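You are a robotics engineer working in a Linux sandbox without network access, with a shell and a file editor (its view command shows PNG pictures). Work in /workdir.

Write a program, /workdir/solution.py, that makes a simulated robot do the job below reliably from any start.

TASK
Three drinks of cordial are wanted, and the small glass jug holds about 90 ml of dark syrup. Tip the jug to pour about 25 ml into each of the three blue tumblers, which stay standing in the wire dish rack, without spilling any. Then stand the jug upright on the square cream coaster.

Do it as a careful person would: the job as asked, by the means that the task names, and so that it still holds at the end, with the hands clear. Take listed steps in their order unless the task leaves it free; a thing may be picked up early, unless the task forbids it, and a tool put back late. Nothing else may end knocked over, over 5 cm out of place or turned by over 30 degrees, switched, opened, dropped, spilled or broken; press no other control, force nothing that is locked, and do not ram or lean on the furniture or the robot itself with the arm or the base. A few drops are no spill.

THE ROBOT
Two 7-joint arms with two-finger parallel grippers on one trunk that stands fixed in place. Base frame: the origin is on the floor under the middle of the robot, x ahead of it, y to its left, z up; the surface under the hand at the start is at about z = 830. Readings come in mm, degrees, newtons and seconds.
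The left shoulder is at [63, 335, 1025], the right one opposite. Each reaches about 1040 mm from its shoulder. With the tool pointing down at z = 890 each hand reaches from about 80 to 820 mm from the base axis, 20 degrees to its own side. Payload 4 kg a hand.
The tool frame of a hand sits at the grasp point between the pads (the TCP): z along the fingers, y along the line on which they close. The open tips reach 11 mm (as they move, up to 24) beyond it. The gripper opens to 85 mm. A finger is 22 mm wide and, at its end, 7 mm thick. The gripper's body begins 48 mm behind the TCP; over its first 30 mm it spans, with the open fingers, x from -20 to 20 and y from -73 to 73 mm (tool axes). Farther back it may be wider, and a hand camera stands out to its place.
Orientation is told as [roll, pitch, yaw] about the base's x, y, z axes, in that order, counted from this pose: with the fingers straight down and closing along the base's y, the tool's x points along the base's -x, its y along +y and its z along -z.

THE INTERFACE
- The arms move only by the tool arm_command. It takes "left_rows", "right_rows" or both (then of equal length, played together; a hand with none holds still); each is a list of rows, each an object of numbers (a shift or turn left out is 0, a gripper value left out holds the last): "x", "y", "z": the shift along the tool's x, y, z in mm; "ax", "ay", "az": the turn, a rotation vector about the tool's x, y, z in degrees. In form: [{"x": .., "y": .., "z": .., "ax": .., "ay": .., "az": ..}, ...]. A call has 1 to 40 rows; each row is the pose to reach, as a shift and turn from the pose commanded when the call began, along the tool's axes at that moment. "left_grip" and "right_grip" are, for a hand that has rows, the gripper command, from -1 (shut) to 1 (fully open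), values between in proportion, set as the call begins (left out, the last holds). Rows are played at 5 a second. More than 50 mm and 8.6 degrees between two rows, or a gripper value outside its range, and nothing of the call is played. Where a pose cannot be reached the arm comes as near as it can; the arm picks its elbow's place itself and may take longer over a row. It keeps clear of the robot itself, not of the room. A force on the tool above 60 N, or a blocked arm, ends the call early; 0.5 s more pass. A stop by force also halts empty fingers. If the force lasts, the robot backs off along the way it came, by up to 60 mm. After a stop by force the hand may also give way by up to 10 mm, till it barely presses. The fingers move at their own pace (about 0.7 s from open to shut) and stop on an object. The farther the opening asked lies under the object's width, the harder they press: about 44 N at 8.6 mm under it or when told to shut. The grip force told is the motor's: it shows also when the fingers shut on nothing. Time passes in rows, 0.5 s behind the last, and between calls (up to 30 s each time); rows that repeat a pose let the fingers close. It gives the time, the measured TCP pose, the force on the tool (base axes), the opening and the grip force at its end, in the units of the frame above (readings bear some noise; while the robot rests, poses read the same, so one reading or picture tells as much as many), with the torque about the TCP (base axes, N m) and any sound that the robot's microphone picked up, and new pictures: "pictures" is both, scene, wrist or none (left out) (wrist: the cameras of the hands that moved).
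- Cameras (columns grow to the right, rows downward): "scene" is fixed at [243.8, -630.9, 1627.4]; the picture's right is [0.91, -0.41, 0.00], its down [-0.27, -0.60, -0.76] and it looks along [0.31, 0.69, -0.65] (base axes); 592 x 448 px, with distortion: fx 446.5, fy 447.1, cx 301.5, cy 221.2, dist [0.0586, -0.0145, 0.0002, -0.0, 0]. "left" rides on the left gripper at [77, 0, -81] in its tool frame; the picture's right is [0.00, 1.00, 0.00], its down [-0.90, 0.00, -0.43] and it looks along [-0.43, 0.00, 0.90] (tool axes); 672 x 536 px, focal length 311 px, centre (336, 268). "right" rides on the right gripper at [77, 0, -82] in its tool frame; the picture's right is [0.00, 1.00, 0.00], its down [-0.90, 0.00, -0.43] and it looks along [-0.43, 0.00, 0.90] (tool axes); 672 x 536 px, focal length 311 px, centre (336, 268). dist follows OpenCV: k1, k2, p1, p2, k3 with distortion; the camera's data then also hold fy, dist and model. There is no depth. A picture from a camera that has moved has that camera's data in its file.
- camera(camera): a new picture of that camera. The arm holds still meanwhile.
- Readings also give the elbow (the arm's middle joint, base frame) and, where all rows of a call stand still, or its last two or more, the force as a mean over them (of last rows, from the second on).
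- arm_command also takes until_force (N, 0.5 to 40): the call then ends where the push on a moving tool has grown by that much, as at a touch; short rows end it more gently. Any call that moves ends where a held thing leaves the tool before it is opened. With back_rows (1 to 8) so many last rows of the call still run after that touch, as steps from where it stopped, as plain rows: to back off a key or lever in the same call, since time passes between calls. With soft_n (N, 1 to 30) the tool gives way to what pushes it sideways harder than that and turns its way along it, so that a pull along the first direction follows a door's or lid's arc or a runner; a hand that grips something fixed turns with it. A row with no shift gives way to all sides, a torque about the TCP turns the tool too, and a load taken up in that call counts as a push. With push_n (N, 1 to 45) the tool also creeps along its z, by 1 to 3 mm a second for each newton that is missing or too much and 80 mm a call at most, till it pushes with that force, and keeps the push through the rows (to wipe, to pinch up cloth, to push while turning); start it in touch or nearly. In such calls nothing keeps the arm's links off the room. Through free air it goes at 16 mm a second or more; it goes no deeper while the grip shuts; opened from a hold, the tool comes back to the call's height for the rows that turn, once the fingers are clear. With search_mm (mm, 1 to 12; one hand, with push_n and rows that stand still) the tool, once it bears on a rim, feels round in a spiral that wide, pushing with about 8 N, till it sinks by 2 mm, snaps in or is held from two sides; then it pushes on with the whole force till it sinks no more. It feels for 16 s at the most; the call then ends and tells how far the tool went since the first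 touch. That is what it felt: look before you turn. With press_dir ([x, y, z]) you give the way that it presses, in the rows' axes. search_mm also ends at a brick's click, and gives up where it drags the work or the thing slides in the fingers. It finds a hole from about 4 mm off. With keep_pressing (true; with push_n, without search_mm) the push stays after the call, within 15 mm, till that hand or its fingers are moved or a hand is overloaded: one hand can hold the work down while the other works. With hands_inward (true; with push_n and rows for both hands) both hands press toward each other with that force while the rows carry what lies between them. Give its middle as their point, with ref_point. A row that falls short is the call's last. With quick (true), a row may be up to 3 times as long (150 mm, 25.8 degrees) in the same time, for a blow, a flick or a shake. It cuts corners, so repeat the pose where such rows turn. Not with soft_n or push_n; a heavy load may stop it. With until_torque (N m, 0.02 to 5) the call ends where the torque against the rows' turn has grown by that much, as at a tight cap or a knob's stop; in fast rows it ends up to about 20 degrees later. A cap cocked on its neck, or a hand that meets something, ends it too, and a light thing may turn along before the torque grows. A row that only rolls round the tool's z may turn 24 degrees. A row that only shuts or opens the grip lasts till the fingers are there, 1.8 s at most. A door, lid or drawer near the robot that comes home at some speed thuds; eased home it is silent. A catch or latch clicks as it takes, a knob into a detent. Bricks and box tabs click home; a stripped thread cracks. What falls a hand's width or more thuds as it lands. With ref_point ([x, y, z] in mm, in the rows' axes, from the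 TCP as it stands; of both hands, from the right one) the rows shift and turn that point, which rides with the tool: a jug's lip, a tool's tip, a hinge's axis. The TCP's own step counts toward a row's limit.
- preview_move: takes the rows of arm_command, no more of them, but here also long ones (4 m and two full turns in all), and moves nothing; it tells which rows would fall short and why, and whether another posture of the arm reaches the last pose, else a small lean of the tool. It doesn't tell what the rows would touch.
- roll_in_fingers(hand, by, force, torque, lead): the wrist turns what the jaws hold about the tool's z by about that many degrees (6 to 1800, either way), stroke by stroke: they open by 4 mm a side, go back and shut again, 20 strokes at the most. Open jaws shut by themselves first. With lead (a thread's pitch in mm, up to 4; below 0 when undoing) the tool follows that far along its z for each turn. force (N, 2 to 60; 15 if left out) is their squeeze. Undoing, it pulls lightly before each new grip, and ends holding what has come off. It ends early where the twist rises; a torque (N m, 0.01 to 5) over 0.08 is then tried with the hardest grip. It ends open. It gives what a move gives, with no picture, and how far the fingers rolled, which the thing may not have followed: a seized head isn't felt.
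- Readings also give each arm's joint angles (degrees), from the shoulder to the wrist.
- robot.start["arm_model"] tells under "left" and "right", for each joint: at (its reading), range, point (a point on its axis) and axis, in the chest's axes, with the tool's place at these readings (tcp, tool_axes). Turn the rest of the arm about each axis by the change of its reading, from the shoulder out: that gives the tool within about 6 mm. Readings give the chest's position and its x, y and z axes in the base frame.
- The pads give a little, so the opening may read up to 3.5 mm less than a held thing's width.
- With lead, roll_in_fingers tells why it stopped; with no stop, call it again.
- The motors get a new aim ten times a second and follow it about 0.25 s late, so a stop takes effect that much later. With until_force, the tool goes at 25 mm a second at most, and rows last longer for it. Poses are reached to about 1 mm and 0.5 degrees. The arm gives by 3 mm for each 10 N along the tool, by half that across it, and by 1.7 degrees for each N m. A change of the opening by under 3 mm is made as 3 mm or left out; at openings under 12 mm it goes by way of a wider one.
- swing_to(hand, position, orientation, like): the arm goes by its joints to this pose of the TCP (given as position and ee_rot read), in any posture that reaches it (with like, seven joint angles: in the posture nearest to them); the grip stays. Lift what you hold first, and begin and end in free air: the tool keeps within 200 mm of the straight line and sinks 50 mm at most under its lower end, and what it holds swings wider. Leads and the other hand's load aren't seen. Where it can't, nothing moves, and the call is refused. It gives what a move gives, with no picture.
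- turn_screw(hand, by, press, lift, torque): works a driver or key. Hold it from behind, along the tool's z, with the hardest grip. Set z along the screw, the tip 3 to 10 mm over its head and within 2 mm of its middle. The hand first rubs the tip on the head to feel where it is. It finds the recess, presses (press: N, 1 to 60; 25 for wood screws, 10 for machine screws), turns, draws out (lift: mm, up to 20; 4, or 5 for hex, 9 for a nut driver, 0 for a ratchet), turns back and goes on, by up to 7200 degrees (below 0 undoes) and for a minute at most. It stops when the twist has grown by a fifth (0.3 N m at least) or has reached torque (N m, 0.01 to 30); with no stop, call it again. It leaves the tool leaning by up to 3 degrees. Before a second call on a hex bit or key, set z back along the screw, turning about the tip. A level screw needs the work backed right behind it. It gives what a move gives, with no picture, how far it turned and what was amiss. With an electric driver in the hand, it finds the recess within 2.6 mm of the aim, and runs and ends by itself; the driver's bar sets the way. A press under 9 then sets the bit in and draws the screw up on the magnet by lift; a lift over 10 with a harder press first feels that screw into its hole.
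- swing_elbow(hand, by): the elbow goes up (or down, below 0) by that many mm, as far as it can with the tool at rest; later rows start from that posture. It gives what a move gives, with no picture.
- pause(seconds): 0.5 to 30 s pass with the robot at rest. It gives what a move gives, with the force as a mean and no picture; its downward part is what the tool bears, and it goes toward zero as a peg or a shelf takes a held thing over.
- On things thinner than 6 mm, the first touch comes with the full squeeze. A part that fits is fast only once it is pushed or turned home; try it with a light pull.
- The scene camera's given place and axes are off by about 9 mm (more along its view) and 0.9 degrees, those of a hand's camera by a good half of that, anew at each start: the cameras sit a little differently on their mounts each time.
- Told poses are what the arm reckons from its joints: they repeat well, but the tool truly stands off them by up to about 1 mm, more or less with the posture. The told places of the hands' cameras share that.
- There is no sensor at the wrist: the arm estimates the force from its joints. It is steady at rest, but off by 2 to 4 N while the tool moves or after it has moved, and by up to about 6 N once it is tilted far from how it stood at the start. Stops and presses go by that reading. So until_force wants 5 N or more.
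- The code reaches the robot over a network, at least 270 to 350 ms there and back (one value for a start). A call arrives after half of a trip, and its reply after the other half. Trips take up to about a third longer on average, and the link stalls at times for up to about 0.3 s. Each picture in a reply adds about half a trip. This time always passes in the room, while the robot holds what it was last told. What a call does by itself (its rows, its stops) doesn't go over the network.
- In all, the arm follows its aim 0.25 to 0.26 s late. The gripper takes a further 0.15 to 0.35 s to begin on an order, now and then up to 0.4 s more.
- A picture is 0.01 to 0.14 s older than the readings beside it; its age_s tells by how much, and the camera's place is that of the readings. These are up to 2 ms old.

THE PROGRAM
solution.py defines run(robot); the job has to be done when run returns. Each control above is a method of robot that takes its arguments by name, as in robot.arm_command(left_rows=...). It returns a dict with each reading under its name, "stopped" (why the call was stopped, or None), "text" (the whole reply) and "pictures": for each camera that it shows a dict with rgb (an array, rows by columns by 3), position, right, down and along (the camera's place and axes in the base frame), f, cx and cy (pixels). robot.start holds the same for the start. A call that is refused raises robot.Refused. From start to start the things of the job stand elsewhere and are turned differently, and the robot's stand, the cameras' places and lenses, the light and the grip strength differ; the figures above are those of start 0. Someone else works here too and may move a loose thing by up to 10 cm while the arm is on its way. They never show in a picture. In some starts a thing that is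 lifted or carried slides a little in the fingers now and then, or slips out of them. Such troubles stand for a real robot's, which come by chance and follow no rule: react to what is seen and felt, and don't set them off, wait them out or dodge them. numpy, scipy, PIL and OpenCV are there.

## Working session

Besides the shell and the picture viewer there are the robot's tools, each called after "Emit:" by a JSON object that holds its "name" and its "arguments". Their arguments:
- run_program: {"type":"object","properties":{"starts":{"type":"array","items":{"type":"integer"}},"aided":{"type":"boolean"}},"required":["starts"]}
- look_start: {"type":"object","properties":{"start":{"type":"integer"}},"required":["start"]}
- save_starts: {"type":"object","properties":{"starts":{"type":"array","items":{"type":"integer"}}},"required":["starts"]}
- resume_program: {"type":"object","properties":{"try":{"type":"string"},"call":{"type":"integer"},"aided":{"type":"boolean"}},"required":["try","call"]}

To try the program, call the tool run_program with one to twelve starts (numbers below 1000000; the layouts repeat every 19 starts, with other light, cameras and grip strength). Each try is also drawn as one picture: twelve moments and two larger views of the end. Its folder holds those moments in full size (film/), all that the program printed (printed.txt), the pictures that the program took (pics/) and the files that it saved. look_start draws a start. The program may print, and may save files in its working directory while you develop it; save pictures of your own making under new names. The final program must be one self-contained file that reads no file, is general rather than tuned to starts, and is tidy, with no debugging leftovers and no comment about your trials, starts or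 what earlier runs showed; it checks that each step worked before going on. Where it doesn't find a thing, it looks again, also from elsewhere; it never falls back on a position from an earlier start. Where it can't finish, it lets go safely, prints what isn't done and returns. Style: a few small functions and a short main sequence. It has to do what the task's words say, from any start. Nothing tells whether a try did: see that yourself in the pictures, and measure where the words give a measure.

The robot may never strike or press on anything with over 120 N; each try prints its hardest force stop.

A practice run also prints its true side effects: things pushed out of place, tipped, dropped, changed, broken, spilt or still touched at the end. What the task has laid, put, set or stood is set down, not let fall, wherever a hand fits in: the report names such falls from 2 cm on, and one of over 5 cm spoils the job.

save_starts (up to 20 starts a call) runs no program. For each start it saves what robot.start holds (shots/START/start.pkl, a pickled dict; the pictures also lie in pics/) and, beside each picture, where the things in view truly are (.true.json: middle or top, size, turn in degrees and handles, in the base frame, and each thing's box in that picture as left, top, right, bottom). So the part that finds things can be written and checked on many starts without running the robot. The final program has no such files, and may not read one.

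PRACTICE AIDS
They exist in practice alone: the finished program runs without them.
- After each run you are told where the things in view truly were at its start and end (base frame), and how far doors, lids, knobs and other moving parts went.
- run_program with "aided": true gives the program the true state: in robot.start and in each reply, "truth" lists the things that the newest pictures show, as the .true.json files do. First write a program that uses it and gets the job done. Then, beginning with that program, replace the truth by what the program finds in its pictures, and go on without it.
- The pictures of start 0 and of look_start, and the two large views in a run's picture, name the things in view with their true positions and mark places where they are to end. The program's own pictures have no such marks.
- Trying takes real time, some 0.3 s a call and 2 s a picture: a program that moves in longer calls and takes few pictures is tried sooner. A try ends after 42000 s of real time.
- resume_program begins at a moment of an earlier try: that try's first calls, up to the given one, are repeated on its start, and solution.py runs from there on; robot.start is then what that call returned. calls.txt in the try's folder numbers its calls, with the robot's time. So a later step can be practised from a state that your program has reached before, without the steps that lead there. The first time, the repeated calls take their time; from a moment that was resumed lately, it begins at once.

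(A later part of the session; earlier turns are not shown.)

Emit:
{"name": "run_program", "arguments": {"starts": [304,305,306,308,309,310,311,313,317,318,320,322]}}

```text
start 304: the program ran to its end; ended at 132 s after 50 calls; force stops 0; side effects: none; picture: runs/047_start304/film.png
truly, at the start (base frame, mm): syrup jug middle [380.0, -215.0, 870.0], turned 119.0 degrees; plastic tumbler middle [808.0, 20.0, 913.0], turned 0.0 degrees; plastic tumbler middle [808.0, -60.0, 913.0], turned 0.0 degrees; plastic tumbler middle [808.0, -140.0, 913.0], turned 0.0 degrees; pulp coaster middle [689.0, 324.0, 837.0], turned -172.0 degrees; induction hob right up button middle [405.0, 205.0, 838.0], slid to -0.0 (shut 0.0, open 2.0); induction hob power button middle [405.0, 115.0, 838.0], slid to -0.0 (shut 0.0, open 2.0); induction hob right down button middle [405.0, 245.0, 838.0], slid to -0.0 (shut 0.0, open 2.0); induction hob right zone button middle [405.0, 295.0, 838.0], slid to -0.0 (shut 0.0, open 2.0)
truly, at the end (base frame, mm): syrup jug middle [696.0, 334.0, 878.0], turned -31.0 degrees; plastic tumbler middle [808.0, 20.0, 913.0], turned 0.0 degrees; plastic tumbler middle [808.0, -60.0, 913.0], turned 0.0 degrees; plastic tumbler middle [808.0, -140.0, 913.0], turned 0.0 degrees; pulp coaster middle [689.0, 324.0, 837.0], turned -173.0 degrees; induction hob right zone button middle [405.0, 295.0, 838.0], slid to -0.0 (shut 0.0, open 2.0); induction hob left up button middle [405.0, 475.0, 838.0], slid to -0.0 (shut 0.0, open 2.0); induction hob right down button middle [405.0, 245.0, 838.0], slid to -0.0 (shut 0.0, open 2.0); induction hob left down button middle [405.0, 515.0, 838.0], slid to -0.0 (shut 0.0, open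 2.0); induction hob right up button middle [405.0, 205.0, 838.0], slid to -0.0 (shut 0.0, open 2.0); induction hob left zone button middle [405.0, 565.0, 838.0], slid to -0.0 (shut 0.0, open 2.0); induction hob power button middle [405.0, 115.0, 838.0], slid to -0.0 (shut 0.0, open 2.0); kitchen tap middle [800.0, -572.0, 986.0], turned to -0.0 degrees (shut 0.0, open 28.0)
truly, parts that move: induction hob right up button slides from 0 (shut) to 2 (open) mm: -0 at the start, -0 to -0 on the way, -0 at the end; induction hob power button slides from 0 (shut) to 2 (open) mm: -0 at the start, -0 to -0 on the way, -0 at the end; induction hob right down button slides from 0 (shut) to 2 (open) mm: -0 at the start, -0 to -0 on the way, -0 at the end; induction hob right zone button slides from 0 (shut) to 2 (open) mm: -0 at the start, -0 to -0 on the way, -0 at the end; chopstick drawer slides from 0 (shut) to 351 (open) mm: 0 at the start, 0 to 0 on the way, 0 at the end; bowl drawer slides from 0 (shut) to 351 (open) mm: 0 at the start, 0 to 0 on the way, 0 at the end; kettle lid turns from 0 (shut) to 82 (open) degrees: -0 at the start, -0 to -0 on the way, -0 at the end; induction hob left up button slides from 0 (shut) to 2 (open) mm: -0 at the start, -0 to -0 on the way, -0 at the end

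start 305: the program ran to its end; ended at 129 s after 50 calls; force stops 0; side effects: none; picture: runs/047_start305/film.png
truly, at the start (base frame, mm): syrup jug middle [297.0, -127.0, 870.0], turned -29.0 degrees; plastic tumbler middle [758.0, -30.0, 913.0], turned 0.0 degrees; plastic tumbler middle [758.0, -110.0, 913.0], turned 0.0 degrees; plastic tumbler middle [758.0, -190.0, 913.0], turned 0.0 degrees; pulp coaster middle [622.0, 201.0, 837.0], turned 109.0 degrees; induction hob right up button middle [355.0, 155.0, 838.0], slid to -0.0 (shut 0.0, open 2.0); induction hob power button middle [355.0, 65.0, 838.0], slid to -0.0 (shut 0.0, open 2.0); induction hob right down button middle [355.0, 195.0, 838.0], slid to -0.0 (shut 0.0, open 2.0); induction hob right zone button middle [355.0, 245.0, 838.0], slid to -0.0 (shut 0.0, open 2.0); dish cloth middle [504.0, -152.0, 831.0], its own corners [[395.0, -13.0, 831.0], [391.0, -280.0, 831.0], [605.0, -287.0, 831.0], [609.0, -20.0, 832.0]], 100% lying open; skimmer middle [748.0, -220.0, 1369.0], turned -90.0 degrees; chopstick pot middle [668.0, -130.0, 903.0], turned 0.0 degrees
truly, at the end (base frame, mm): syrup jug middle [628.0, 206.0, 878.0], turned -48.0 degrees; plastic tumbler middle [758.0, -30.0, 913.0], turned 0.0 degrees; plastic tumbler middle [758.0, -110.0, 913.0], turned 0.0 degrees; plastic tumbler middle [758.0, -190.0, 913.0], turned 0.0 degrees; pulp coaster middle [622.0, 201.0, 837.0], turned 110.0 degrees; induction hob right zone button middle [355.0, 245.0, 838.0], slid to -0.0 (shut 0.0, open 2.0); induction hob left up button middle [355.0, 425.0, 838.0], slid to -0.0 (shut 0.0, open 2.0); wooden spatula middle [752.0, -329.0, 1331.0], turned -90.0 degrees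; kitchen tap middle [750.0, -622.0, 986.0], turned to -0.0 degrees (shut 0.0, open 28.0); chopstick pot middle [668.0, -130.0, 903.0], turned 0.0 degrees
truly, parts that move: induction hob right up button slides from 0 (shut) to 2 (open) mm: -0 at the start, -0 to -0 on the way, -0 at the end; induction hob power button slides from 0 (shut) to 2 (open) mm: -0 at the start, -0 to -0 on the way, -0 at the end; induction hob right down button slides from 0 (shut) to 2 (open) mm: -0 at the start, -0 to -0 on the way, -0 at the end; induction hob right zone button slides from 0 (shut) to 2 (open) mm: -0 at the start, -0 to -0 on the way, -0 at the end; kitchen tap turns from 0 (shut) to 28 (open) degrees: -0 at the start, -0 to -0 on the way, -0 at the end; chopstick drawer slides from 0 (shut) to 351 (open) mm: 0 at the start, 0 to 0 on the way, 0 at the end; bowl drawer slides from 0 (shut) to 351 (open) mm: 0 at the start, 0 to 0 on the way, 0 at the end; kettle lid turns from 0 (shut) to 82 (open) degrees: -0 at the start, -0 to -0 on the way, -0 at the end

start 306: the program ran to its end; ended at 130 s after 50 calls; force stops 0; side effects: none; picture: runs/047_start306/film.png
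truly, at the start (base frame, mm): syrup jug middle [335.0, -131.0, 870.0], turned -107.0 degrees; plastic tumbler middle [758.0, -30.0, 913.0], turned 0.0 degrees; plastic tumbler middle [758.0, -110.0, 913.0], turned 0.0 degrees; plastic tumbler middle [758.0, -190.0, 913.0], turned 0.0 degrees; pulp coaster middle [622.0, 98.0, 837.0], turned 66.0 degrees; induction hob power button middle [355.0, 65.0, 838.0], slid to -0.0 (shut 0.0, open 2.0); induction hob right up button middle [355.0, 155.0, 838.0], slid to -0.0 (shut 0.0, open 2.0); induction hob right down button middle [355.0, 195.0, 838.0], slid to -0.0 (shut 0.0, open 2.0); induction hob right zone button middle [355.0, 245.0, 838.0], slid to -0.0 (shut 0.0, open 2.0); dish cloth middle [504.0, -152.0, 831.0], its own corners [[395.0, -13.0, 831.0], [391.0, -280.0, 831.0], [605.0, -287.0, 831.0], [609.0, -20.0, 832.0]], 100% lying open; skimmer middle [748.0, -220.0, 1369.0], turned -90.0 degrees; chopstick pot middle [668.0, -130.0, 903.0], turned 0.0 degrees
truly, at the end (base frame, mm): syrup jug middle [629.0, 108.0, 878.0], turned -28.0 degrees; plastic tumbler middle [758.0, -30.0, 913.0], turned 0.0 degrees; plastic tumbler middle [758.0, -110.0, 913.0], turned 0.0 degrees; plastic tumbler middle [758.0, -190.0, 913.0], turned 0.0 degrees; pulp coaster middle [622.0, 98.0, 837.0], turned 66.0 degrees; induction hob power button middle [355.0, 65.0, 838.0], slid to -0.0 (shut 0.0, open 2.0); chopstick pot middle [668.0, -130.0, 903.0], turned 0.0 degrees; dish cloth middle [504.0, -152.0, 831.0], its own corners [[395.0, -13.0, 831.0], [391.0, -280.0, 831.0], [605.0, -287.0, 831.0], [609.0, -20.0, 832.0]], 100% lying open; wooden spatula middle [752.0, -329.0, 1331.0], turned -90.0 degrees; kitchen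 tap middle [750.0, -622.0, 986.0], turned to -0.0 degrees (shut 0.0, open 28.0); chopstick drawer middle [441.0, -110.0, 710.0], slid to 0.0 (shut 0.0, open 351.0); dish rack middle [718.0, -150.0, 892.0], turned -90.0 degrees; sealed food box middle [832.0, -650.0, 1240.0], turned 0.0 degrees; induction hob left zone button middle [355.0, 515.0, 838.0], slid to -0.0 (shut 0.0, open 2.0)
truly, parts that move: induction hob power button slides from 0 (shut) to 2 (open) mm: -0 at the start, -0 to -0 on the way, -0 at the end; induction hob right up button slides from 0 (shut) to 2 (open) mm: -0 at the start, -0 to -0 on the way, -0 at the end; induction hob right down button slides from 0 (shut) to 2 (open) mm: -0 at the start, -0 to -0 on the way, -0 at the end; induction hob right zone button slides from 0 (shut) to 2 (open) mm: -0 at the start, -0 to -0 on the way, -0 at the end; kitchen tap turns from 0 (shut) to 28 (open) degrees: -0 at the start, -0 to -0 on the way, -0 at the end; chopstick drawer slides from 0 (shut) to 351 (open) mm: 0 at the start, 0 to 0 on the way, 0 at the end; bowl drawer slides from 0 (shut) to 351 (open) mm: 0 at the start, 0 to 0 on the way, 0 at the end; kettle lid turns from 0 (shut) to 82 (open) degrees: -0 at the start, -0 to -0 on the way, -0 at the end

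start 308: the program ran to its end; ended at 126 s after 50 calls; force stops 0; side effects: none; picture: runs/047_start308/film.png
truly, at the start (base frame, mm): syrup jug middle [301.0, -190.0, 870.0], turned 18.0 degrees; plastic tumbler middle [758.0, 20.0, 913.0], turned 0.0 degrees; plastic tumbler middle [758.0, -60.0, 913.0], turned 0.0 degrees; plastic tumbler middle [758.0, -140.0, 913.0], turned 0.0 degrees; pulp coaster middle [565.0, 293.0, 837.0], turned -127.0 degrees; induction hob power button middle [355.0, 115.0, 838.0], slid to -0.0 (shut 0.0, open 2.0); induction hob right up button middle [355.0, 205.0, 838.0], slid to -0.0 (shut 0.0, open 2.0); induction hob right down button middle [355.0, 245.0, 838.0], slid to -0.0 (shut 0.0, open 2.0); induction hob right zone button middle [355.0, 295.0, 838.0], slid to -0.0 (shut 0.0, open 2.0); skimmer middle [748.0, -170.0, 1369.0], turned -90.0 degrees; wooden spatula middle [752.0, -279.0, 1331.0], turned -90.0 degrees; dish cloth middle [504.0, -102.0, 831.0], its own corners [[395.0, 37.0, 831.0], [391.0, -230.0, 831.0], [605.0, -237.0, 831.0], [609.0, 30.0, 832.0]], 100% lying open
truly, at the end (base frame, mm): syrup jug middle [572.0, 303.0, 878.0], turned -30.0 degrees; plastic tumbler middle [758.0, 20.0, 913.0], turned 0.0 degrees; pulp coaster middle [565.0, 293.0, 837.0], turned -127.0 degrees; induction hob right zone button middle [355.0, 295.0, 838.0], slid to -0.0 (shut 0.0, open 2.0); induction hob right down button middle [355.0, 245.0, 838.0], slid to -0.0 (shut 0.0, open 2.0); induction hob right up button middle [355.0, 205.0, 838.0], slid to -0.0 (shut 0.0, open 2.0); induction hob power button middle [355.0, 115.0, 838.0], slid to -0.0 (shut 0.0, open 2.0); kitchen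 tap middle [750.0, -572.0, 986.0], turned to -0.0 degrees (shut 0.0, open 28.0); wooden spatula middle [752.0, -279.0, 1331.0], turned -90.0 degrees; sealed food box middle [832.0, -600.0, 1240.0], turned 0.0 degrees; sealed food box middle [832.0, -600.0, 1300.0], turned 0.0 degrees
truly, parts that move: induction hob power button slides from 0 (shut) to 2 (open) mm: -0 at the start, -0 to -0 on the way, -0 at the end; induction hob right up button slides from 0 (shut) to 2 (open) mm: -0 at the start, -0 to -0 on the way, -0 at the end; induction hob right down button slides from 0 (shut) to 2 (open) mm: -0 at the start, -0 to -0 on the way, -0 at the end; induction hob right zone button slides from 0 (shut) to 2 (open) mm: -0 at the start, -0 to -0 on the way, -0 at the end; kitchen tap turns from 0 (shut) to 28 (open) degrees: -0 at the start, -0 to -0 on the way, -0 at the end; chopstick drawer slides from 0 (shut) to 351 (open) mm: 0 at the start, 0 to 0 on the way, 0 at the end; kettle lid turns from 0 (shut) to 82 (open) degrees: -0 at the start, -0 to -0 on the way, -0 at the end; induction hob left up button slides from 0 (shut) to 2 (open) mm: -0 at the start, -0 to -0 on the way, -0 at the end

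start 309: the program ran to its end; ended at 127 s after 50 calls; force stops 0; side effects: none; picture: runs/047_start309/film.png
truly, at the start (base frame, mm): syrup jug middle [345.0, 80.0, 870.0], turned 90.0 degrees; plastic tumbler middle [758.0, 70.0, 913.0], turned 0.0 degrees; plastic tumbler middle [758.0, -10.0, 913.0], turned 0.0 degrees; plastic tumbler middle [758.0, -90.0, 913.0], turned 0.0 degrees; pulp coaster middle [612.0, 278.0, 837.0], turned -58.0 degrees; induction hob power button middle [355.0, 165.0, 838.0], slid to -0.0 (shut 0.0, open 2.0); induction hob right up button middle [355.0, 255.0, 838.0], slid to -0.0 (shut 0.0, open 2.0); induction hob right down button middle [355.0, 295.0, 838.0], slid to -0.0 (shut 0.0, open 2.0); skimmer middle [748.0, -120.0, 1369.0], turned -90.0 degrees; induction hob right zone button middle [355.0, 345.0, 838.0], slid to -0.0 (shut 0.0, open 2.0); dish cloth middle [504.0, -52.0, 831.0], its own corners [[395.0, 87.0, 831.0], [391.0, -180.0, 831.0], [605.0, -187.0, 831.0], [609.0, 80.0, 832.0]], 100% lying open; wooden spatula middle [752.0, -229.0, 1331.0], turned -90.0 degrees; chopstick pot middle [668.0, -30.0, 903.0], turned 0.0 degrees
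truly, at the end (base frame, mm): syrup jug middle [619.0, 289.0, 878.0], turned -28.0 degrees; plastic tumbler middle [758.0, 70.0, 913.0], turned 0.0 degrees; pulp coaster middle [612.0, 278.0, 837.0], turned -58.0 degrees; induction hob right zone button middle [355.0, 345.0, 838.0], slid to -0.0 (shut 0.0, open 2.0); induction hob right down button middle [355.0, 295.0, 838.0], slid to -0.0 (shut 0.0, open 2.0); induction hob right up button middle [355.0, 255.0, 838.0], slid to -0.0 (shut 0.0, open 2.0); induction hob power button middle [355.0, 165.0, 838.0], slid to -0.0 (shut 0.0, open 2.0); kitchen tap middle [750.0, -522.0, 986.0], turned to -0.0 degrees (shut 0.0, open 28.0); sealed food box middle [832.0, -550.0, 1240.0], turned 0.0 degrees; sealed food box middle [832.0, -550.0, 1300.0], turned 0.0 degrees; chopstick pot middle [668.0, -30.0, 903.0], turned 0.0 degrees; dish cloth middle [504.0, -52.0, 831.0], its own corners [[395.0, 87.0, 831.0], [391.0, -180.0, 831.0], [605.0, -187.0, 831.0], [609.0, 80.0, 832.0]], 100% lying open
truly, parts that move: induction hob power button slides from 0 (shut) to 2 (open) mm: -0 at the start, -0 to -0 on the way, -0 at the end; induction hob right up button slides from 0 (shut) to 2 (open) mm: -0 at the start, -0 to -0 on the way, -0 at the end; induction hob right down button slides from 0 (shut) to 2 (open) mm: -0 at the start, -0 to -0 on the way, -0 at the end; induction hob right zone button slides from 0 (shut) to 2 (open) mm: -0 at the start, -0 to -0 on the way, -0 at the end; kitchen tap turns from 0 (shut) to 28 (open) degrees: -0 at the start, -0 to -0 on the way, -0 at the end; chopstick drawer slides from 0 (shut) to 351 (open) mm: 0 at the start, 0 to 0 on the way, 0 at the end; induction hob left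 up button slides from 0 (shut) to 2 (open) mm: -0 at the start, -0 to -0 on the way, -0 at the end; bowl drawer slides from 0 (shut) to 351 (open) mm: 0 at the start, 0 to 0 on the way, 0 at the end

start 310: the program ran to its end; ended at 129 s after 50 calls; force stops 0; side effects: none; picture: runs/047_start310/film.png
truly, at the start (base frame, mm): syrup jug middle [392.0, -42.0, 870.0], turned -88.0 degrees; plastic tumbler middle [808.0, 20.0, 913.0], turned 0.0 degrees; plastic tumbler middle [808.0, -60.0, 913.0], turned 0.0 degrees; plastic tumbler middle [808.0, -140.0, 913.0], turned 0.0 degrees; pulp coaster middle [692.0, 230.0, 837.0], turned 133.0 degrees; induction hob power button middle [405.0, 115.0, 838.0], slid to -0.0 (shut 0.0, open 2.0); induction hob right up button middle [405.0, 205.0, 838.0], slid to -0.0 (shut 0.0, open 2.0); induction hob right down button middle [405.0, 245.0, 838.0], slid to -0.0 (shut 0.0, open 2.0); induction hob right zone button middle [405.0, 295.0, 838.0], slid to -0.0 (shut 0.0, open 2.0); dish cloth middle [554.0, -102.0, 831.0], its own corners [[445.0, 37.0, 831.0], [441.0, -230.0, 831.0], [655.0, -237.0, 831.0], [659.0, 30.0, 832.0]], 100% lying open
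truly, at the end (base frame, mm): syrup jug middle [696.0, 239.0, 878.0], turned -25.0 degrees; plastic tumbler middle [808.0, 20.0, 913.0], turned 0.0 degrees; plastic tumbler middle [808.0, -60.0, 913.0], turned 0.0 degrees; plastic tumbler middle [808.0, -140.0, 913.0], turned 0.0 degrees; pulp coaster middle [692.0, 230.0, 837.0], turned 133.0 degrees; induction hob left up button middle [405.0, 475.0, 838.0], slid to -0.0 (shut 0.0, open 2.0); induction hob left down button middle [405.0, 515.0, 838.0], slid to -0.0 (shut 0.0, open 2.0); induction hob left zone button middle [405.0, 565.0, 838.0], slid to -0.0 (shut 0.0, open 2.0); kitchen tap middle [800.0, -572.0, 986.0], turned to -0.0 degrees (shut 0.0, open 28.0); dish cloth middle [554.0, -102.0, 831.0], its own corners [[445.0, 37.0, 831.0], [441.0, -230.0, 831.0], [655.0, -237.0, 831.0], [659.0, 30.0, 832.0]], 100% lying open
truly, parts that move: induction hob power button slides from 0 (shut) to 2 (open) mm: -0 at the start, -0 to -0 on the way, -0 at the end; induction hob right up button slides from 0 (shut) to 2 (open) mm: -0 at the start, -0 to -0 on the way, -0 at the end; induction hob right down button slides from 0 (shut) to 2 (open) mm: -0 at the start, -0 to -0 on the way, -0 at the end; induction hob right zone button slides from 0 (shut) to 2 (open) mm: -0 at the start, -0 to -0 on the way, -0 at the end; chopstick drawer slides from 0 (shut) to 351 (open) mm: 0 at the start, 0 to 0 on the way, 0 at the end; bowl drawer slides from 0 (shut) to 351 (open) mm: 0 at the start, 0 to 0 on the way, 0 at the end; kettle lid turns from 0 (shut) to 82 (open) degrees: -0 at the start, -0 to -0 on the way, -0 at the end; induction hob left down button slides from 0 (shut) to 2 (open) mm: -0 at the start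, -0 to -0 on the way, -0 at the end

start 311: the program ran to its end; ended at 128 s after 50 calls; force stops 0; side effects: none; picture: runs/047_start311/film.png
truly, at the start (base frame, mm): syrup jug middle [358.0, -155.0, 870.0], turned 3.0 degrees; plastic tumbler middle [758.0, 20.0, 913.0], turned 0.0 degrees; plastic tumbler middle [758.0, -60.0, 913.0], turned 0.0 degrees; plastic tumbler middle [758.0, -140.0, 913.0], turned 0.0 degrees; pulp coaster middle [552.0, 259.0, 837.0], turned -26.0 degrees; induction hob right up button middle [355.0, 205.0, 838.0], slid to -0.0 (shut 0.0, open 2.0); induction hob power button middle [355.0, 115.0, 838.0], slid to -0.0 (shut 0.0, open 2.0); dish cloth middle [504.0, -102.0, 831.0], its own corners [[395.0, 37.0, 831.0], [391.0, -230.0, 831.0], [605.0, -237.0, 831.0], [609.0, 30.0, 832.0]], 100% lying open; induction hob right down button middle [355.0, 245.0, 838.0], slid to -0.0 (shut 0.0, open 2.0); skimmer middle [748.0, -170.0, 1369.0], turned -90.0 degrees; induction hob right zone button middle [355.0, 295.0, 838.0], slid to -0.0 (shut 0.0, open 2.0); chopstick pot middle [668.0, -80.0, 903.0], turned 0.0 degrees; wooden spatula middle [752.0, -279.0, 1331.0], turned -90.0 degrees
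truly, at the end (base frame, mm): syrup jug middle [557.0, 272.0, 878.0], turned -29.0 degrees; plastic tumbler middle [758.0, 20.0, 913.0], turned 0.0 degrees; plastic tumbler middle [758.0, -140.0, 913.0], turned 0.0 degrees; pulp coaster middle [552.0, 259.0, 837.0], turned -26.0 degrees; induction hob right zone button middle [355.0, 295.0, 838.0], slid to -0.0 (shut 0.0, open 2.0); induction hob right down button middle [355.0, 245.0, 838.0], slid to -0.0 (shut 0.0, open 2.0); induction hob right up button middle [355.0, 205.0, 838.0], slid to -0.0 (shut 0.0, open 2.0); induction hob power button middle [355.0, 115.0, 838.0], slid to -0.0 (shut 0.0, open 2.0); kitchen tap middle [750.0, -572.0, 986.0], turned to -0.0 degrees (shut 0.0, open 28.0); wooden spatula middle [752.0, -279.0, 1331.0], turned -90.0 degrees; sealed food box middle [832.0, -600.0, 1240.0], turned 0.0 degrees; sealed food box middle [832.0, -600.0, 1300.0], turned 0.0 degrees
truly, parts that move: induction hob right up button slides from 0 (shut) to 2 (open) mm: -0 at the start, -0 to -0 on the way, -0 at the end; induction hob power button slides from 0 (shut) to 2 (open) mm: -0 at the start, -0 to -0 on the way, -0 at the end; induction hob right down button slides from 0 (shut) to 2 (open) mm: -0 at the start, -0 to -0 on the way, -0 at the end; induction hob right zone button slides from 0 (shut) to 2 (open) mm: -0 at the start, -0 to -0 on the way, -0 at the end; kitchen tap turns from 0 (shut) to 28 (open) degrees: -0 at the start, -0 to -0 on the way, -0 at the end; chopstick drawer slides from 0 (shut) to 351 (open) mm: 0 at the start, 0 to 0 on the way, 0 at the end; bowl drawer slides from 0 (shut) to 351 (open) mm: 0 at the start, 0 to 0 on the way, 0 at the end; kettle lid turns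 from 0 (shut) to 82 (open) degrees: -0 at the start, -0 to -0 on the way, -0 at the end

start 313: the program ran to its end; ended at 129 s after 50 calls; force stops 0; side effects: none; picture: runs/047_start313/film.png
truly, at the start (base frame, mm): syrup jug middle [337.0, -94.0, 870.0], turned -15.0 degrees; plastic tumbler middle [758.0, -30.0, 913.0], turned 0.0 degrees; plastic tumbler middle [758.0, -110.0, 913.0], turned 0.0 degrees; plastic tumbler middle [758.0, -190.0, 913.0], turned 0.0 degrees; pulp coaster middle [610.0, 263.0, 837.0], turned -146.0 degrees; induction hob right up button middle [355.0, 155.0, 838.0], slid to -0.0 (shut 0.0, open 2.0); induction hob right down button middle [355.0, 195.0, 838.0], slid to -0.0 (shut 0.0, open 2.0); induction hob right zone button middle [355.0, 245.0, 838.0], slid to -0.0 (shut 0.0, open 2.0); induction hob power button middle [355.0, 65.0, 838.0], slid to -0.0 (shut 0.0, open 2.0); dish cloth middle [504.0, -152.0, 831.0], its own corners [[395.0, -13.0, 831.0], [391.0, -280.0, 831.0], [605.0, -287.0, 831.0], [609.0, -20.0, 832.0]], 100% lying open; skimmer middle [748.0, -220.0, 1369.0], turned -90.0 degrees; chopstick pot middle [668.0, -130.0, 903.0], turned 0.0 degrees; induction hob left up button middle [355.0, 425.0, 838.0], slid to -0.0 (shut 0.0, open 2.0)
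truly, at the end (base frame, mm): syrup jug middle [615.0, 274.0, 878.0], turned -29.0 degrees; plastic tumbler middle [758.0, -30.0, 913.0], turned 0.0 degrees; plastic tumbler middle [758.0, -110.0, 913.0], turned 0.0 degrees; plastic tumbler middle [758.0, -190.0, 913.0], turned 0.0 degrees; pulp coaster middle [610.0, 263.0, 837.0], turned -146.0 degrees; wooden spatula middle [752.0, -329.0, 1331.0], turned -90.0 degrees; kitchen tap middle [750.0, -622.0, 986.0], turned to -0.0 degrees (shut 0.0, open 28.0)
truly, parts that move: induction hob right up button slides from 0 (shut) to 2 (open) mm: -0 at the start, -0 to -0 on the way, -0 at the end; induction hob right down button slides from 0 (shut) to 2 (open) mm: -0 at the start, -0 to -0 on the way, -0 at the end; induction hob right zone button slides from 0 (shut) to 2 (open) mm: -0 at the start, -0 to -0 on the way, -0 at the end; induction hob power button slides from 0 (shut) to 2 (open) mm: -0 at the start, -0 to -0 on the way, -0 at the end; induction hob left up button slides from 0 (shut) to 2 (open) mm: -0 at the start, -0 to -0 on the way, -0 at the end; chopstick drawer slides from 0 (shut) to 351 (open) mm: 0 at the start, 0 to 0 on the way, 0 at the end; bowl drawer slides from 0 (shut) to 351 (open) mm: 0 at the start, 0 to 0 on the way, 0 at the end; kettle lid turns from 0 (shut) to 82 (open) degrees: -0 at the start, -0 to -0 on the way, -0 at the end

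start 317: the program ran to its end; ended at 138 s after 55 calls; force stops 0; side effects: none; picture: runs/047_start317/film.png
truly, at the start (base frame, mm): syrup jug middle [300.0, -244.0, 870.0], turned -167.0 degrees; plastic tumbler middle [758.0, -30.0, 913.0], turned 0.0 degrees; plastic tumbler middle [758.0, -110.0, 913.0], turned 0.0 degrees; plastic tumbler middle [758.0, -190.0, 913.0], turned 0.0 degrees; pulp coaster middle [634.0, 192.0, 837.0], turned -122.0 degrees; induction hob power button middle [355.0, 65.0, 838.0], slid to -0.0 (shut 0.0, open 2.0); induction hob right up button middle [355.0, 155.0, 838.0], slid to -0.0 (shut 0.0, open 2.0); induction hob right down button middle [355.0, 195.0, 838.0], slid to -0.0 (shut 0.0, open 2.0); skimmer middle [748.0, -220.0, 1369.0], turned -90.0 degrees; wooden spatula middle [752.0, -329.0, 1331.0], turned -90.0 degrees; induction hob right zone button middle [355.0, 245.0, 838.0], slid to -0.0 (shut 0.0, open 2.0); dish cloth middle [504.0, -152.0, 831.0], its own corners [[395.0, -13.0, 831.0], [391.0, -280.0, 831.0], [605.0, -287.0, 831.0], [609.0, -20.0, 832.0]], 100% lying open; chopstick pot middle [668.0, -130.0, 903.0], turned 0.0 degrees
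truly, at the end (base frame, mm): syrup jug middle [636.0, 203.0, 878.0], turned -12.0 degrees; plastic tumbler middle [758.0, -30.0, 913.0], turned 0.0 degrees; plastic tumbler middle [758.0, -110.0, 913.0], turned 0.0 degrees; plastic tumbler middle [758.0, -190.0, 913.0], turned 0.0 degrees; pulp coaster middle [634.0, 192.0, 837.0], turned -122.0 degrees; induction hob right zone button middle [355.0, 245.0, 838.0], slid to -0.0 (shut 0.0, open 2.0); induction hob right down button middle [355.0, 195.0, 838.0], slid to -0.0 (shut 0.0, open 2.0); induction hob right up button middle [355.0, 155.0, 838.0], slid to -0.0 (shut 0.0, open 2.0); induction hob power button middle [355.0, 65.0, 838.0], slid to -0.0 (shut 0.0, open 2.0); wooden spatula middle [752.0, -329.0, 1331.0], turned -90.0 degrees; kitchen tap middle [750.0, -622.0, 986.0], turned to -0.0 degrees (shut 0.0, open 28.0); sealed food box middle [832.0, -650.0, 1240.0], turned 0.0 degrees; chopstick pot middle [668.0, -130.0, 903.0], turned 0.0 degrees; sealed food box middle [832.0, -650.0, 1300.0], turned 0.0 degrees; dish cloth middle [504.0, -152.0, 831.0], its own corners [[395.0, -13.0, 831.0], [391.0, -280.0, 831.0], [605.0, -287.0, 831.0], [609.0, -20.0, 832.0]], 100% lying open
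truly, parts that move: induction hob power button slides from 0 (shut) to 2 (open) mm: -0 at the start, -0 to -0 on the way, -0 at the end; induction hob right up button slides from 0 (shut) to 2 (open) mm: -0 at the start, -0 to -0 on the way, -0 at the end; induction hob right down button slides from 0 (shut) to 2 (open) mm: -0 at the start, -0 to -0 on the way, -0 at the end; induction hob right zone button slides from 0 (shut) to 2 (open) mm: -0 at the start, -0 to -0 on the way, -0 at the end; kitchen tap turns from 0 (shut) to 28 (open) degrees: -0 at the start, -0 to -0 on the way, -0 at the end; induction hob left up button slides from 0 (shut) to 2 (open) mm: -0 at the start, -0 to -0 on the way, -0 at the end; chopstick drawer slides from 0 (shut) to 351 (open) mm: 0 at the start, 0 to 0 on the way, 0 at the end; induction hob left down button slides from 0 (shut) to 2 (open) mm: -0 at the start, -0 to -0 on the way, -0 at the end

start 318: the program ran to its end; ended at 212 s after 78 calls; force stops 0; side effects: none; picture: runs/047_start318/film.png
truly, at the start (base frame, mm): syrup jug middle [369.0, -255.0, 870.0], turned -144.0 degrees; plastic tumbler middle [808.0, -30.0, 913.0], turned 0.0 degrees; plastic tumbler middle [808.0, -110.0, 913.0], turned 0.0 degrees; plastic tumbler middle [808.0, -190.0, 913.0], turned 0.0 degrees; pulp coaster middle [629.0, 188.0, 837.0], turned -132.0 degrees; induction hob right up button middle [405.0, 155.0, 838.0], slid to -0.0 (shut 0.0, open 2.0); induction hob power button middle [405.0, 65.0, 838.0], slid to -0.0 (shut 0.0, open 2.0); induction hob right down button middle [405.0, 195.0, 838.0], slid to -0.0 (shut 0.0, open 2.0); induction hob right zone button middle [405.0, 245.0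, 838.0], slid to -0.0 (shut 0.0, open 2.0); dish cloth middle [554.0, -152.0, 831.0], its own corners [[445.0, -13.0, 831.0], [441.0, -280.0, 831.0], [655.0, -287.0, 831.0], [659.0, -20.0, 832.0]], 100% lying open
truly, at the end (base frame, mm): syrup jug middle [635.0, 196.0, 878.0], turned -43.0 degrees; pulp coaster middle [629.0, 188.0, 837.0], turned -133.0 degrees; induction hob right zone button middle [405.0, 245.0, 838.0], slid to -0.0 (shut 0.0, open 2.0); induction hob right down button middle [405.0, 195.0, 838.0], slid to -0.0 (shut 0.0, open 2.0); induction hob right up button middle [405.0, 155.0, 838.0], slid to -0.0 (shut 0.0, open 2.0); induction hob power button middle [405.0, 65.0, 838.0], slid to -0.0 (shut 0.0, open 2.0); induction hob left up button middle [405.0, 425.0, 838.0], slid to -0.0 (shut 0.0, open 2.0); induction hob left down button middle [405.0, 465.0, 838.0], slid to -0.0 (shut 0.0, open 2.0); induction hob left zone button middle [405.0, 515.0, 838.0], slid to -0.0 (shut 0.0, open 2.0); wooden spatula middle [802.0, -329.0, 1331.0], turned -90.0 degrees; kitchen tap middle [800.0, -622.0, 986.0], turned to -0.0 degrees (shut 0.0, open 28.0); dish cloth middle [554.0, -152.0, 831.0], its own corners [[445.0, -13.0, 831.0], [441.0, -280.0, 831.0], [655.0, -287.0, 831.0], [659.0, -20.0, 832.0]], 100% lying open
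truly, parts that move: induction hob right up button slides from 0 (shut) to 2 (open) mm: -0 at the start, -0 to -0 on the way, -0 at the end; induction hob power button slides from 0 (shut) to 2 (open) mm: -0 at the start, -0 to -0 on the way, -0 at the end; induction hob right down button slides from 0 (shut) to 2 (open) mm: -0 at the start, -0 to -0 on the way, -0 at the end; induction hob right zone button slides from 0 (shut) to 2 (open) mm: -0 at the start, -0 to -0 on the way, -0 at the end; chopstick drawer slides from 0 (shut) to 351 (open) mm: 0 at the start, 0 to 0 on the way, 0 at the end; bowl drawer slides from 0 (shut) to 351 (open) mm: 0 at the start, 0 to 0 on the way, 0 at the end; kettle lid turns from 0 (shut) to 82 (open) degrees: -0 at the start, -0 to -0 on the way, -0 at the end; induction hob left up button slides from 0 (shut) to 2 (open) mm: -0 at the start, -0 to -0 on the way, -0 at the end
Setback: the jug has shifted too far in the fingers

start 320: the program ran to its end; ended at 132 s after 50 calls; force stops 0; side effects: none; picture: runs/047_start320/film.png
truly, at the start (base frame, mm): syrup jug middle [332.0, -1.0, 870.0], turned 54.0 degrees; plastic tumbler middle [758.0, 20.0, 913.0], turned 0.0 degrees; plastic tumbler middle [758.0, -60.0, 913.0], turned 0.0 degrees; plastic tumbler middle [758.0, -140.0, 913.0], turned 0.0 degrees; pulp coaster middle [598.0, 312.0, 837.0], turned -131.0 degrees; induction hob right up button middle [355.0, 205.0, 838.0], slid to -0.0 (shut 0.0, open 2.0); induction hob power button middle [355.0, 115.0, 838.0], slid to -0.0 (shut 0.0, open 2.0); induction hob right down button middle [355.0, 245.0, 838.0], slid to -0.0 (shut 0.0, open 2.0); induction hob right zone button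 middle [355.0, 295.0, 838.0], slid to -0.0 (shut 0.0, open 2.0); dish cloth middle [504.0, -102.0, 831.0], its own corners [[395.0, 37.0, 831.0], [391.0, -230.0, 831.0], [605.0, -237.0, 831.0], [609.0, 30.0, 832.0]], 100% lying open; skimmer middle [748.0, -170.0, 1369.0], turned -90.0 degrees; chopstick pot middle [668.0, -80.0, 903.0], turned 0.0 degrees; wooden spatula middle [752.0, -279.0, 1331.0], turned -90.0 degrees
truly, at the end (base frame, mm): syrup jug middle [604.0, 322.0, 878.0], turned -30.0 degrees; plastic tumbler middle [758.0, 20.0, 913.0], turned 0.0 degrees; plastic tumbler middle [758.0, -60.0, 913.0], turned 0.0 degrees; plastic tumbler middle [758.0, -140.0, 913.0], turned 0.0 degrees; pulp coaster middle [598.0, 312.0, 837.0], turned -131.0 degrees; kitchen tap middle [750.0, -572.0, 986.0], turned to -0.0 degrees (shut 0.0, open 28.0); wooden spatula middle [752.0, -279.0, 1331.0], turned -90.0 degrees
truly, parts that move: induction hob right up button slides from 0 (shut) to 2 (open) mm: -0 at the start, -0 to -0 on the way, -0 at the end; induction hob power button slides from 0 (shut) to 2 (open) mm: -0 at the start, -0 to -0 on the way, -0 at the end; induction hob right down button slides from 0 (shut) to 2 (open) mm: -0 at the start, -0 to -0 on the way, -0 at the end; induction hob right zone button slides from 0 (shut) to 2 (open) mm: -0 at the start, -0 to -0 on the way, -0 at the end; kitchen tap turns from 0 (shut) to 28 (open) degrees: -0 at the start, -0 to -0 on the way, -0 at the end; chopstick drawer slides from 0 (shut) to 351 (open) mm: 0 at the start, 0 to 0 on the way, 0 at the end; bowl drawer slides from 0 (shut) to 351 (open) mm: 0 at the start, 0 to 0 on the way, 0 at the end; kettle lid turns from 0 (shut) to 82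 (open) degrees: -0 at the start, -0 to -0 on the way, -0 at the end

start 322: the program ran to its end; ended at 128 s after 50 calls; force stops 0; side effects: none; picture: runs/047_start322/film.png
truly, at the start (base frame, mm): syrup jug middle [334.0, -206.0, 870.0], turned 85.0 degrees; plastic tumbler middle [758.0, -30.0, 913.0], turned 0.0 degrees; plastic tumbler middle [758.0, -110.0, 913.0], turned 0.0 degrees; plastic tumbler middle [758.0, -190.0, 913.0], turned 0.0 degrees; pulp coaster middle [490.0, 167.0, 837.0], turned -68.0 degrees; induction hob right up button middle [355.0, 155.0, 838.0], slid to -0.0 (shut 0.0, open 2.0); induction hob power button middle [355.0, 65.0, 838.0], slid to -0.0 (shut 0.0, open 2.0); induction hob right down button middle [355.0, 195.0, 838.0], slid to -0.0 (shut 0.0, open 2.0); induction hob right zone button middle [355.0, 245.0, 838.0], slid to -0.0 (shut 0.0, open 2.0); dish cloth middle [504.0, -152.0, 831.0], its own corners [[395.0, -13.0, 831.0], [391.0, -280.0, 831.0], [605.0, -287.0, 831.0], [609.0, -20.0, 832.0]], 100% lying open; skimmer middle [748.0, -220.0, 1369.0], turned -90.0 degrees; chopstick pot middle [668.0, -130.0, 903.0], turned 0.0 degrees
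truly, at the end (base frame, mm): syrup jug middle [493.0, 177.0, 878.0], turned -19.0 degrees; plastic tumbler middle [758.0, -30.0, 913.0], turned 0.0 degrees; plastic tumbler middle [758.0, -110.0, 913.0], turned 0.0 degrees; pulp coaster middle [490.0, 167.0, 837.0], turned -68.0 degrees; induction hob right down button middle [355.0, 195.0, 838.0], slid to -0.0 (shut 0.0, open 2.0); induction hob right zone button middle [355.0, 245.0, 838.0], slid to -0.0 (shut 0.0, open 2.0); induction hob right up button middle [355.0, 155.0, 838.0], slid to -0.0 (shut 0.0, open 2.0); induction hob power button middle [355.0, 65.0, 838.0], slid to -0.0 (shut 0.0, open 2.0); induction hob left up button middle [355.0, 425.0, 838.0], slid to -0.0 (shut 0.0, open 2.0); induction hob left down button middle [355.0, 465.0, 838.0], slid to -0.0 (shut 0.0, open 2.0); induction hob left zone button middle [355.0, 515.0, 838.0], slid to -0.0 (shut 0.0, open 2.0); wooden spatula middle [752.0, -329.0, 1331.0], turned -90.0 degrees; kitchen tap middle [750.0, -622.0, 986.0], turned to -0.0 degrees (shut 0.0, open 28.0); chopstick pot middle [668.0, -130.0, 903.0], turned 0.0 degrees; dish cloth middle [504.0, -152.0, 831.0], its own corners [[395.0, -13.0, 831.0], [391.0, -280.0, 831.0], [605.0, -287.0, 831.0], [609.0, -20.0, 832.0]], 100% lying open; sealed food box middle [832.0, -650.0, 1240.0], turned 0.0 degrees
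truly, parts that move: induction hob right up button slides from 0 (shut) to 2 (open) mm: -0 at the start, -0 to -0 on the way, -0 at the end; induction hob power button slides from 0 (shut) to 2 (open) mm: -0 at the start, -0 to -0 on the way, -0 at the end; induction hob right down button slides from 0 (shut) to 2 (open) mm: -0 at the start, -0 to -0 on the way, -0 at the end; induction hob right zone button slides from 0 (shut) to 2 (open) mm: -0 at the start, -0 to -0 on the way, -0 at the end; kitchen tap turns from 0 (shut) to 28 (open) degrees: -0 at the start, -0 to -0 on the way, -0 at the end; chopstick drawer slides from 0 (shut) to 351 (open) mm: 0 at the start, 0 to 0 on the way, 0 at the end; bowl drawer slides from 0 (shut) to 351 (open) mm: 0 at the start, 0 to 0 on the way, 0 at the end; kettle lid turns from 0 (shut) to 82 (open) degrees: -0 at the start, -0 to -0 on the way, -0 at the end
```

```bash
cd /workdir; cmp dev/main.py solution.py && echo same; wc -l solution.py; ls runs | tail -15; ls runs/047_start318; cat runs/047_start318/printed.txt | tail -30
```

```text
same
544 solution.py
045_start201
045_start202
046_start8
047_start304
047_start305
047_start306
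047_start308
047_start309
047_start310
047_start311
047_start313
047_start317
047_start318
047_start320
047_start322
calls.txt
film
film.png
pics
printed.txt
solution.py
Setback: the jug has shifted too far in the fingers
```

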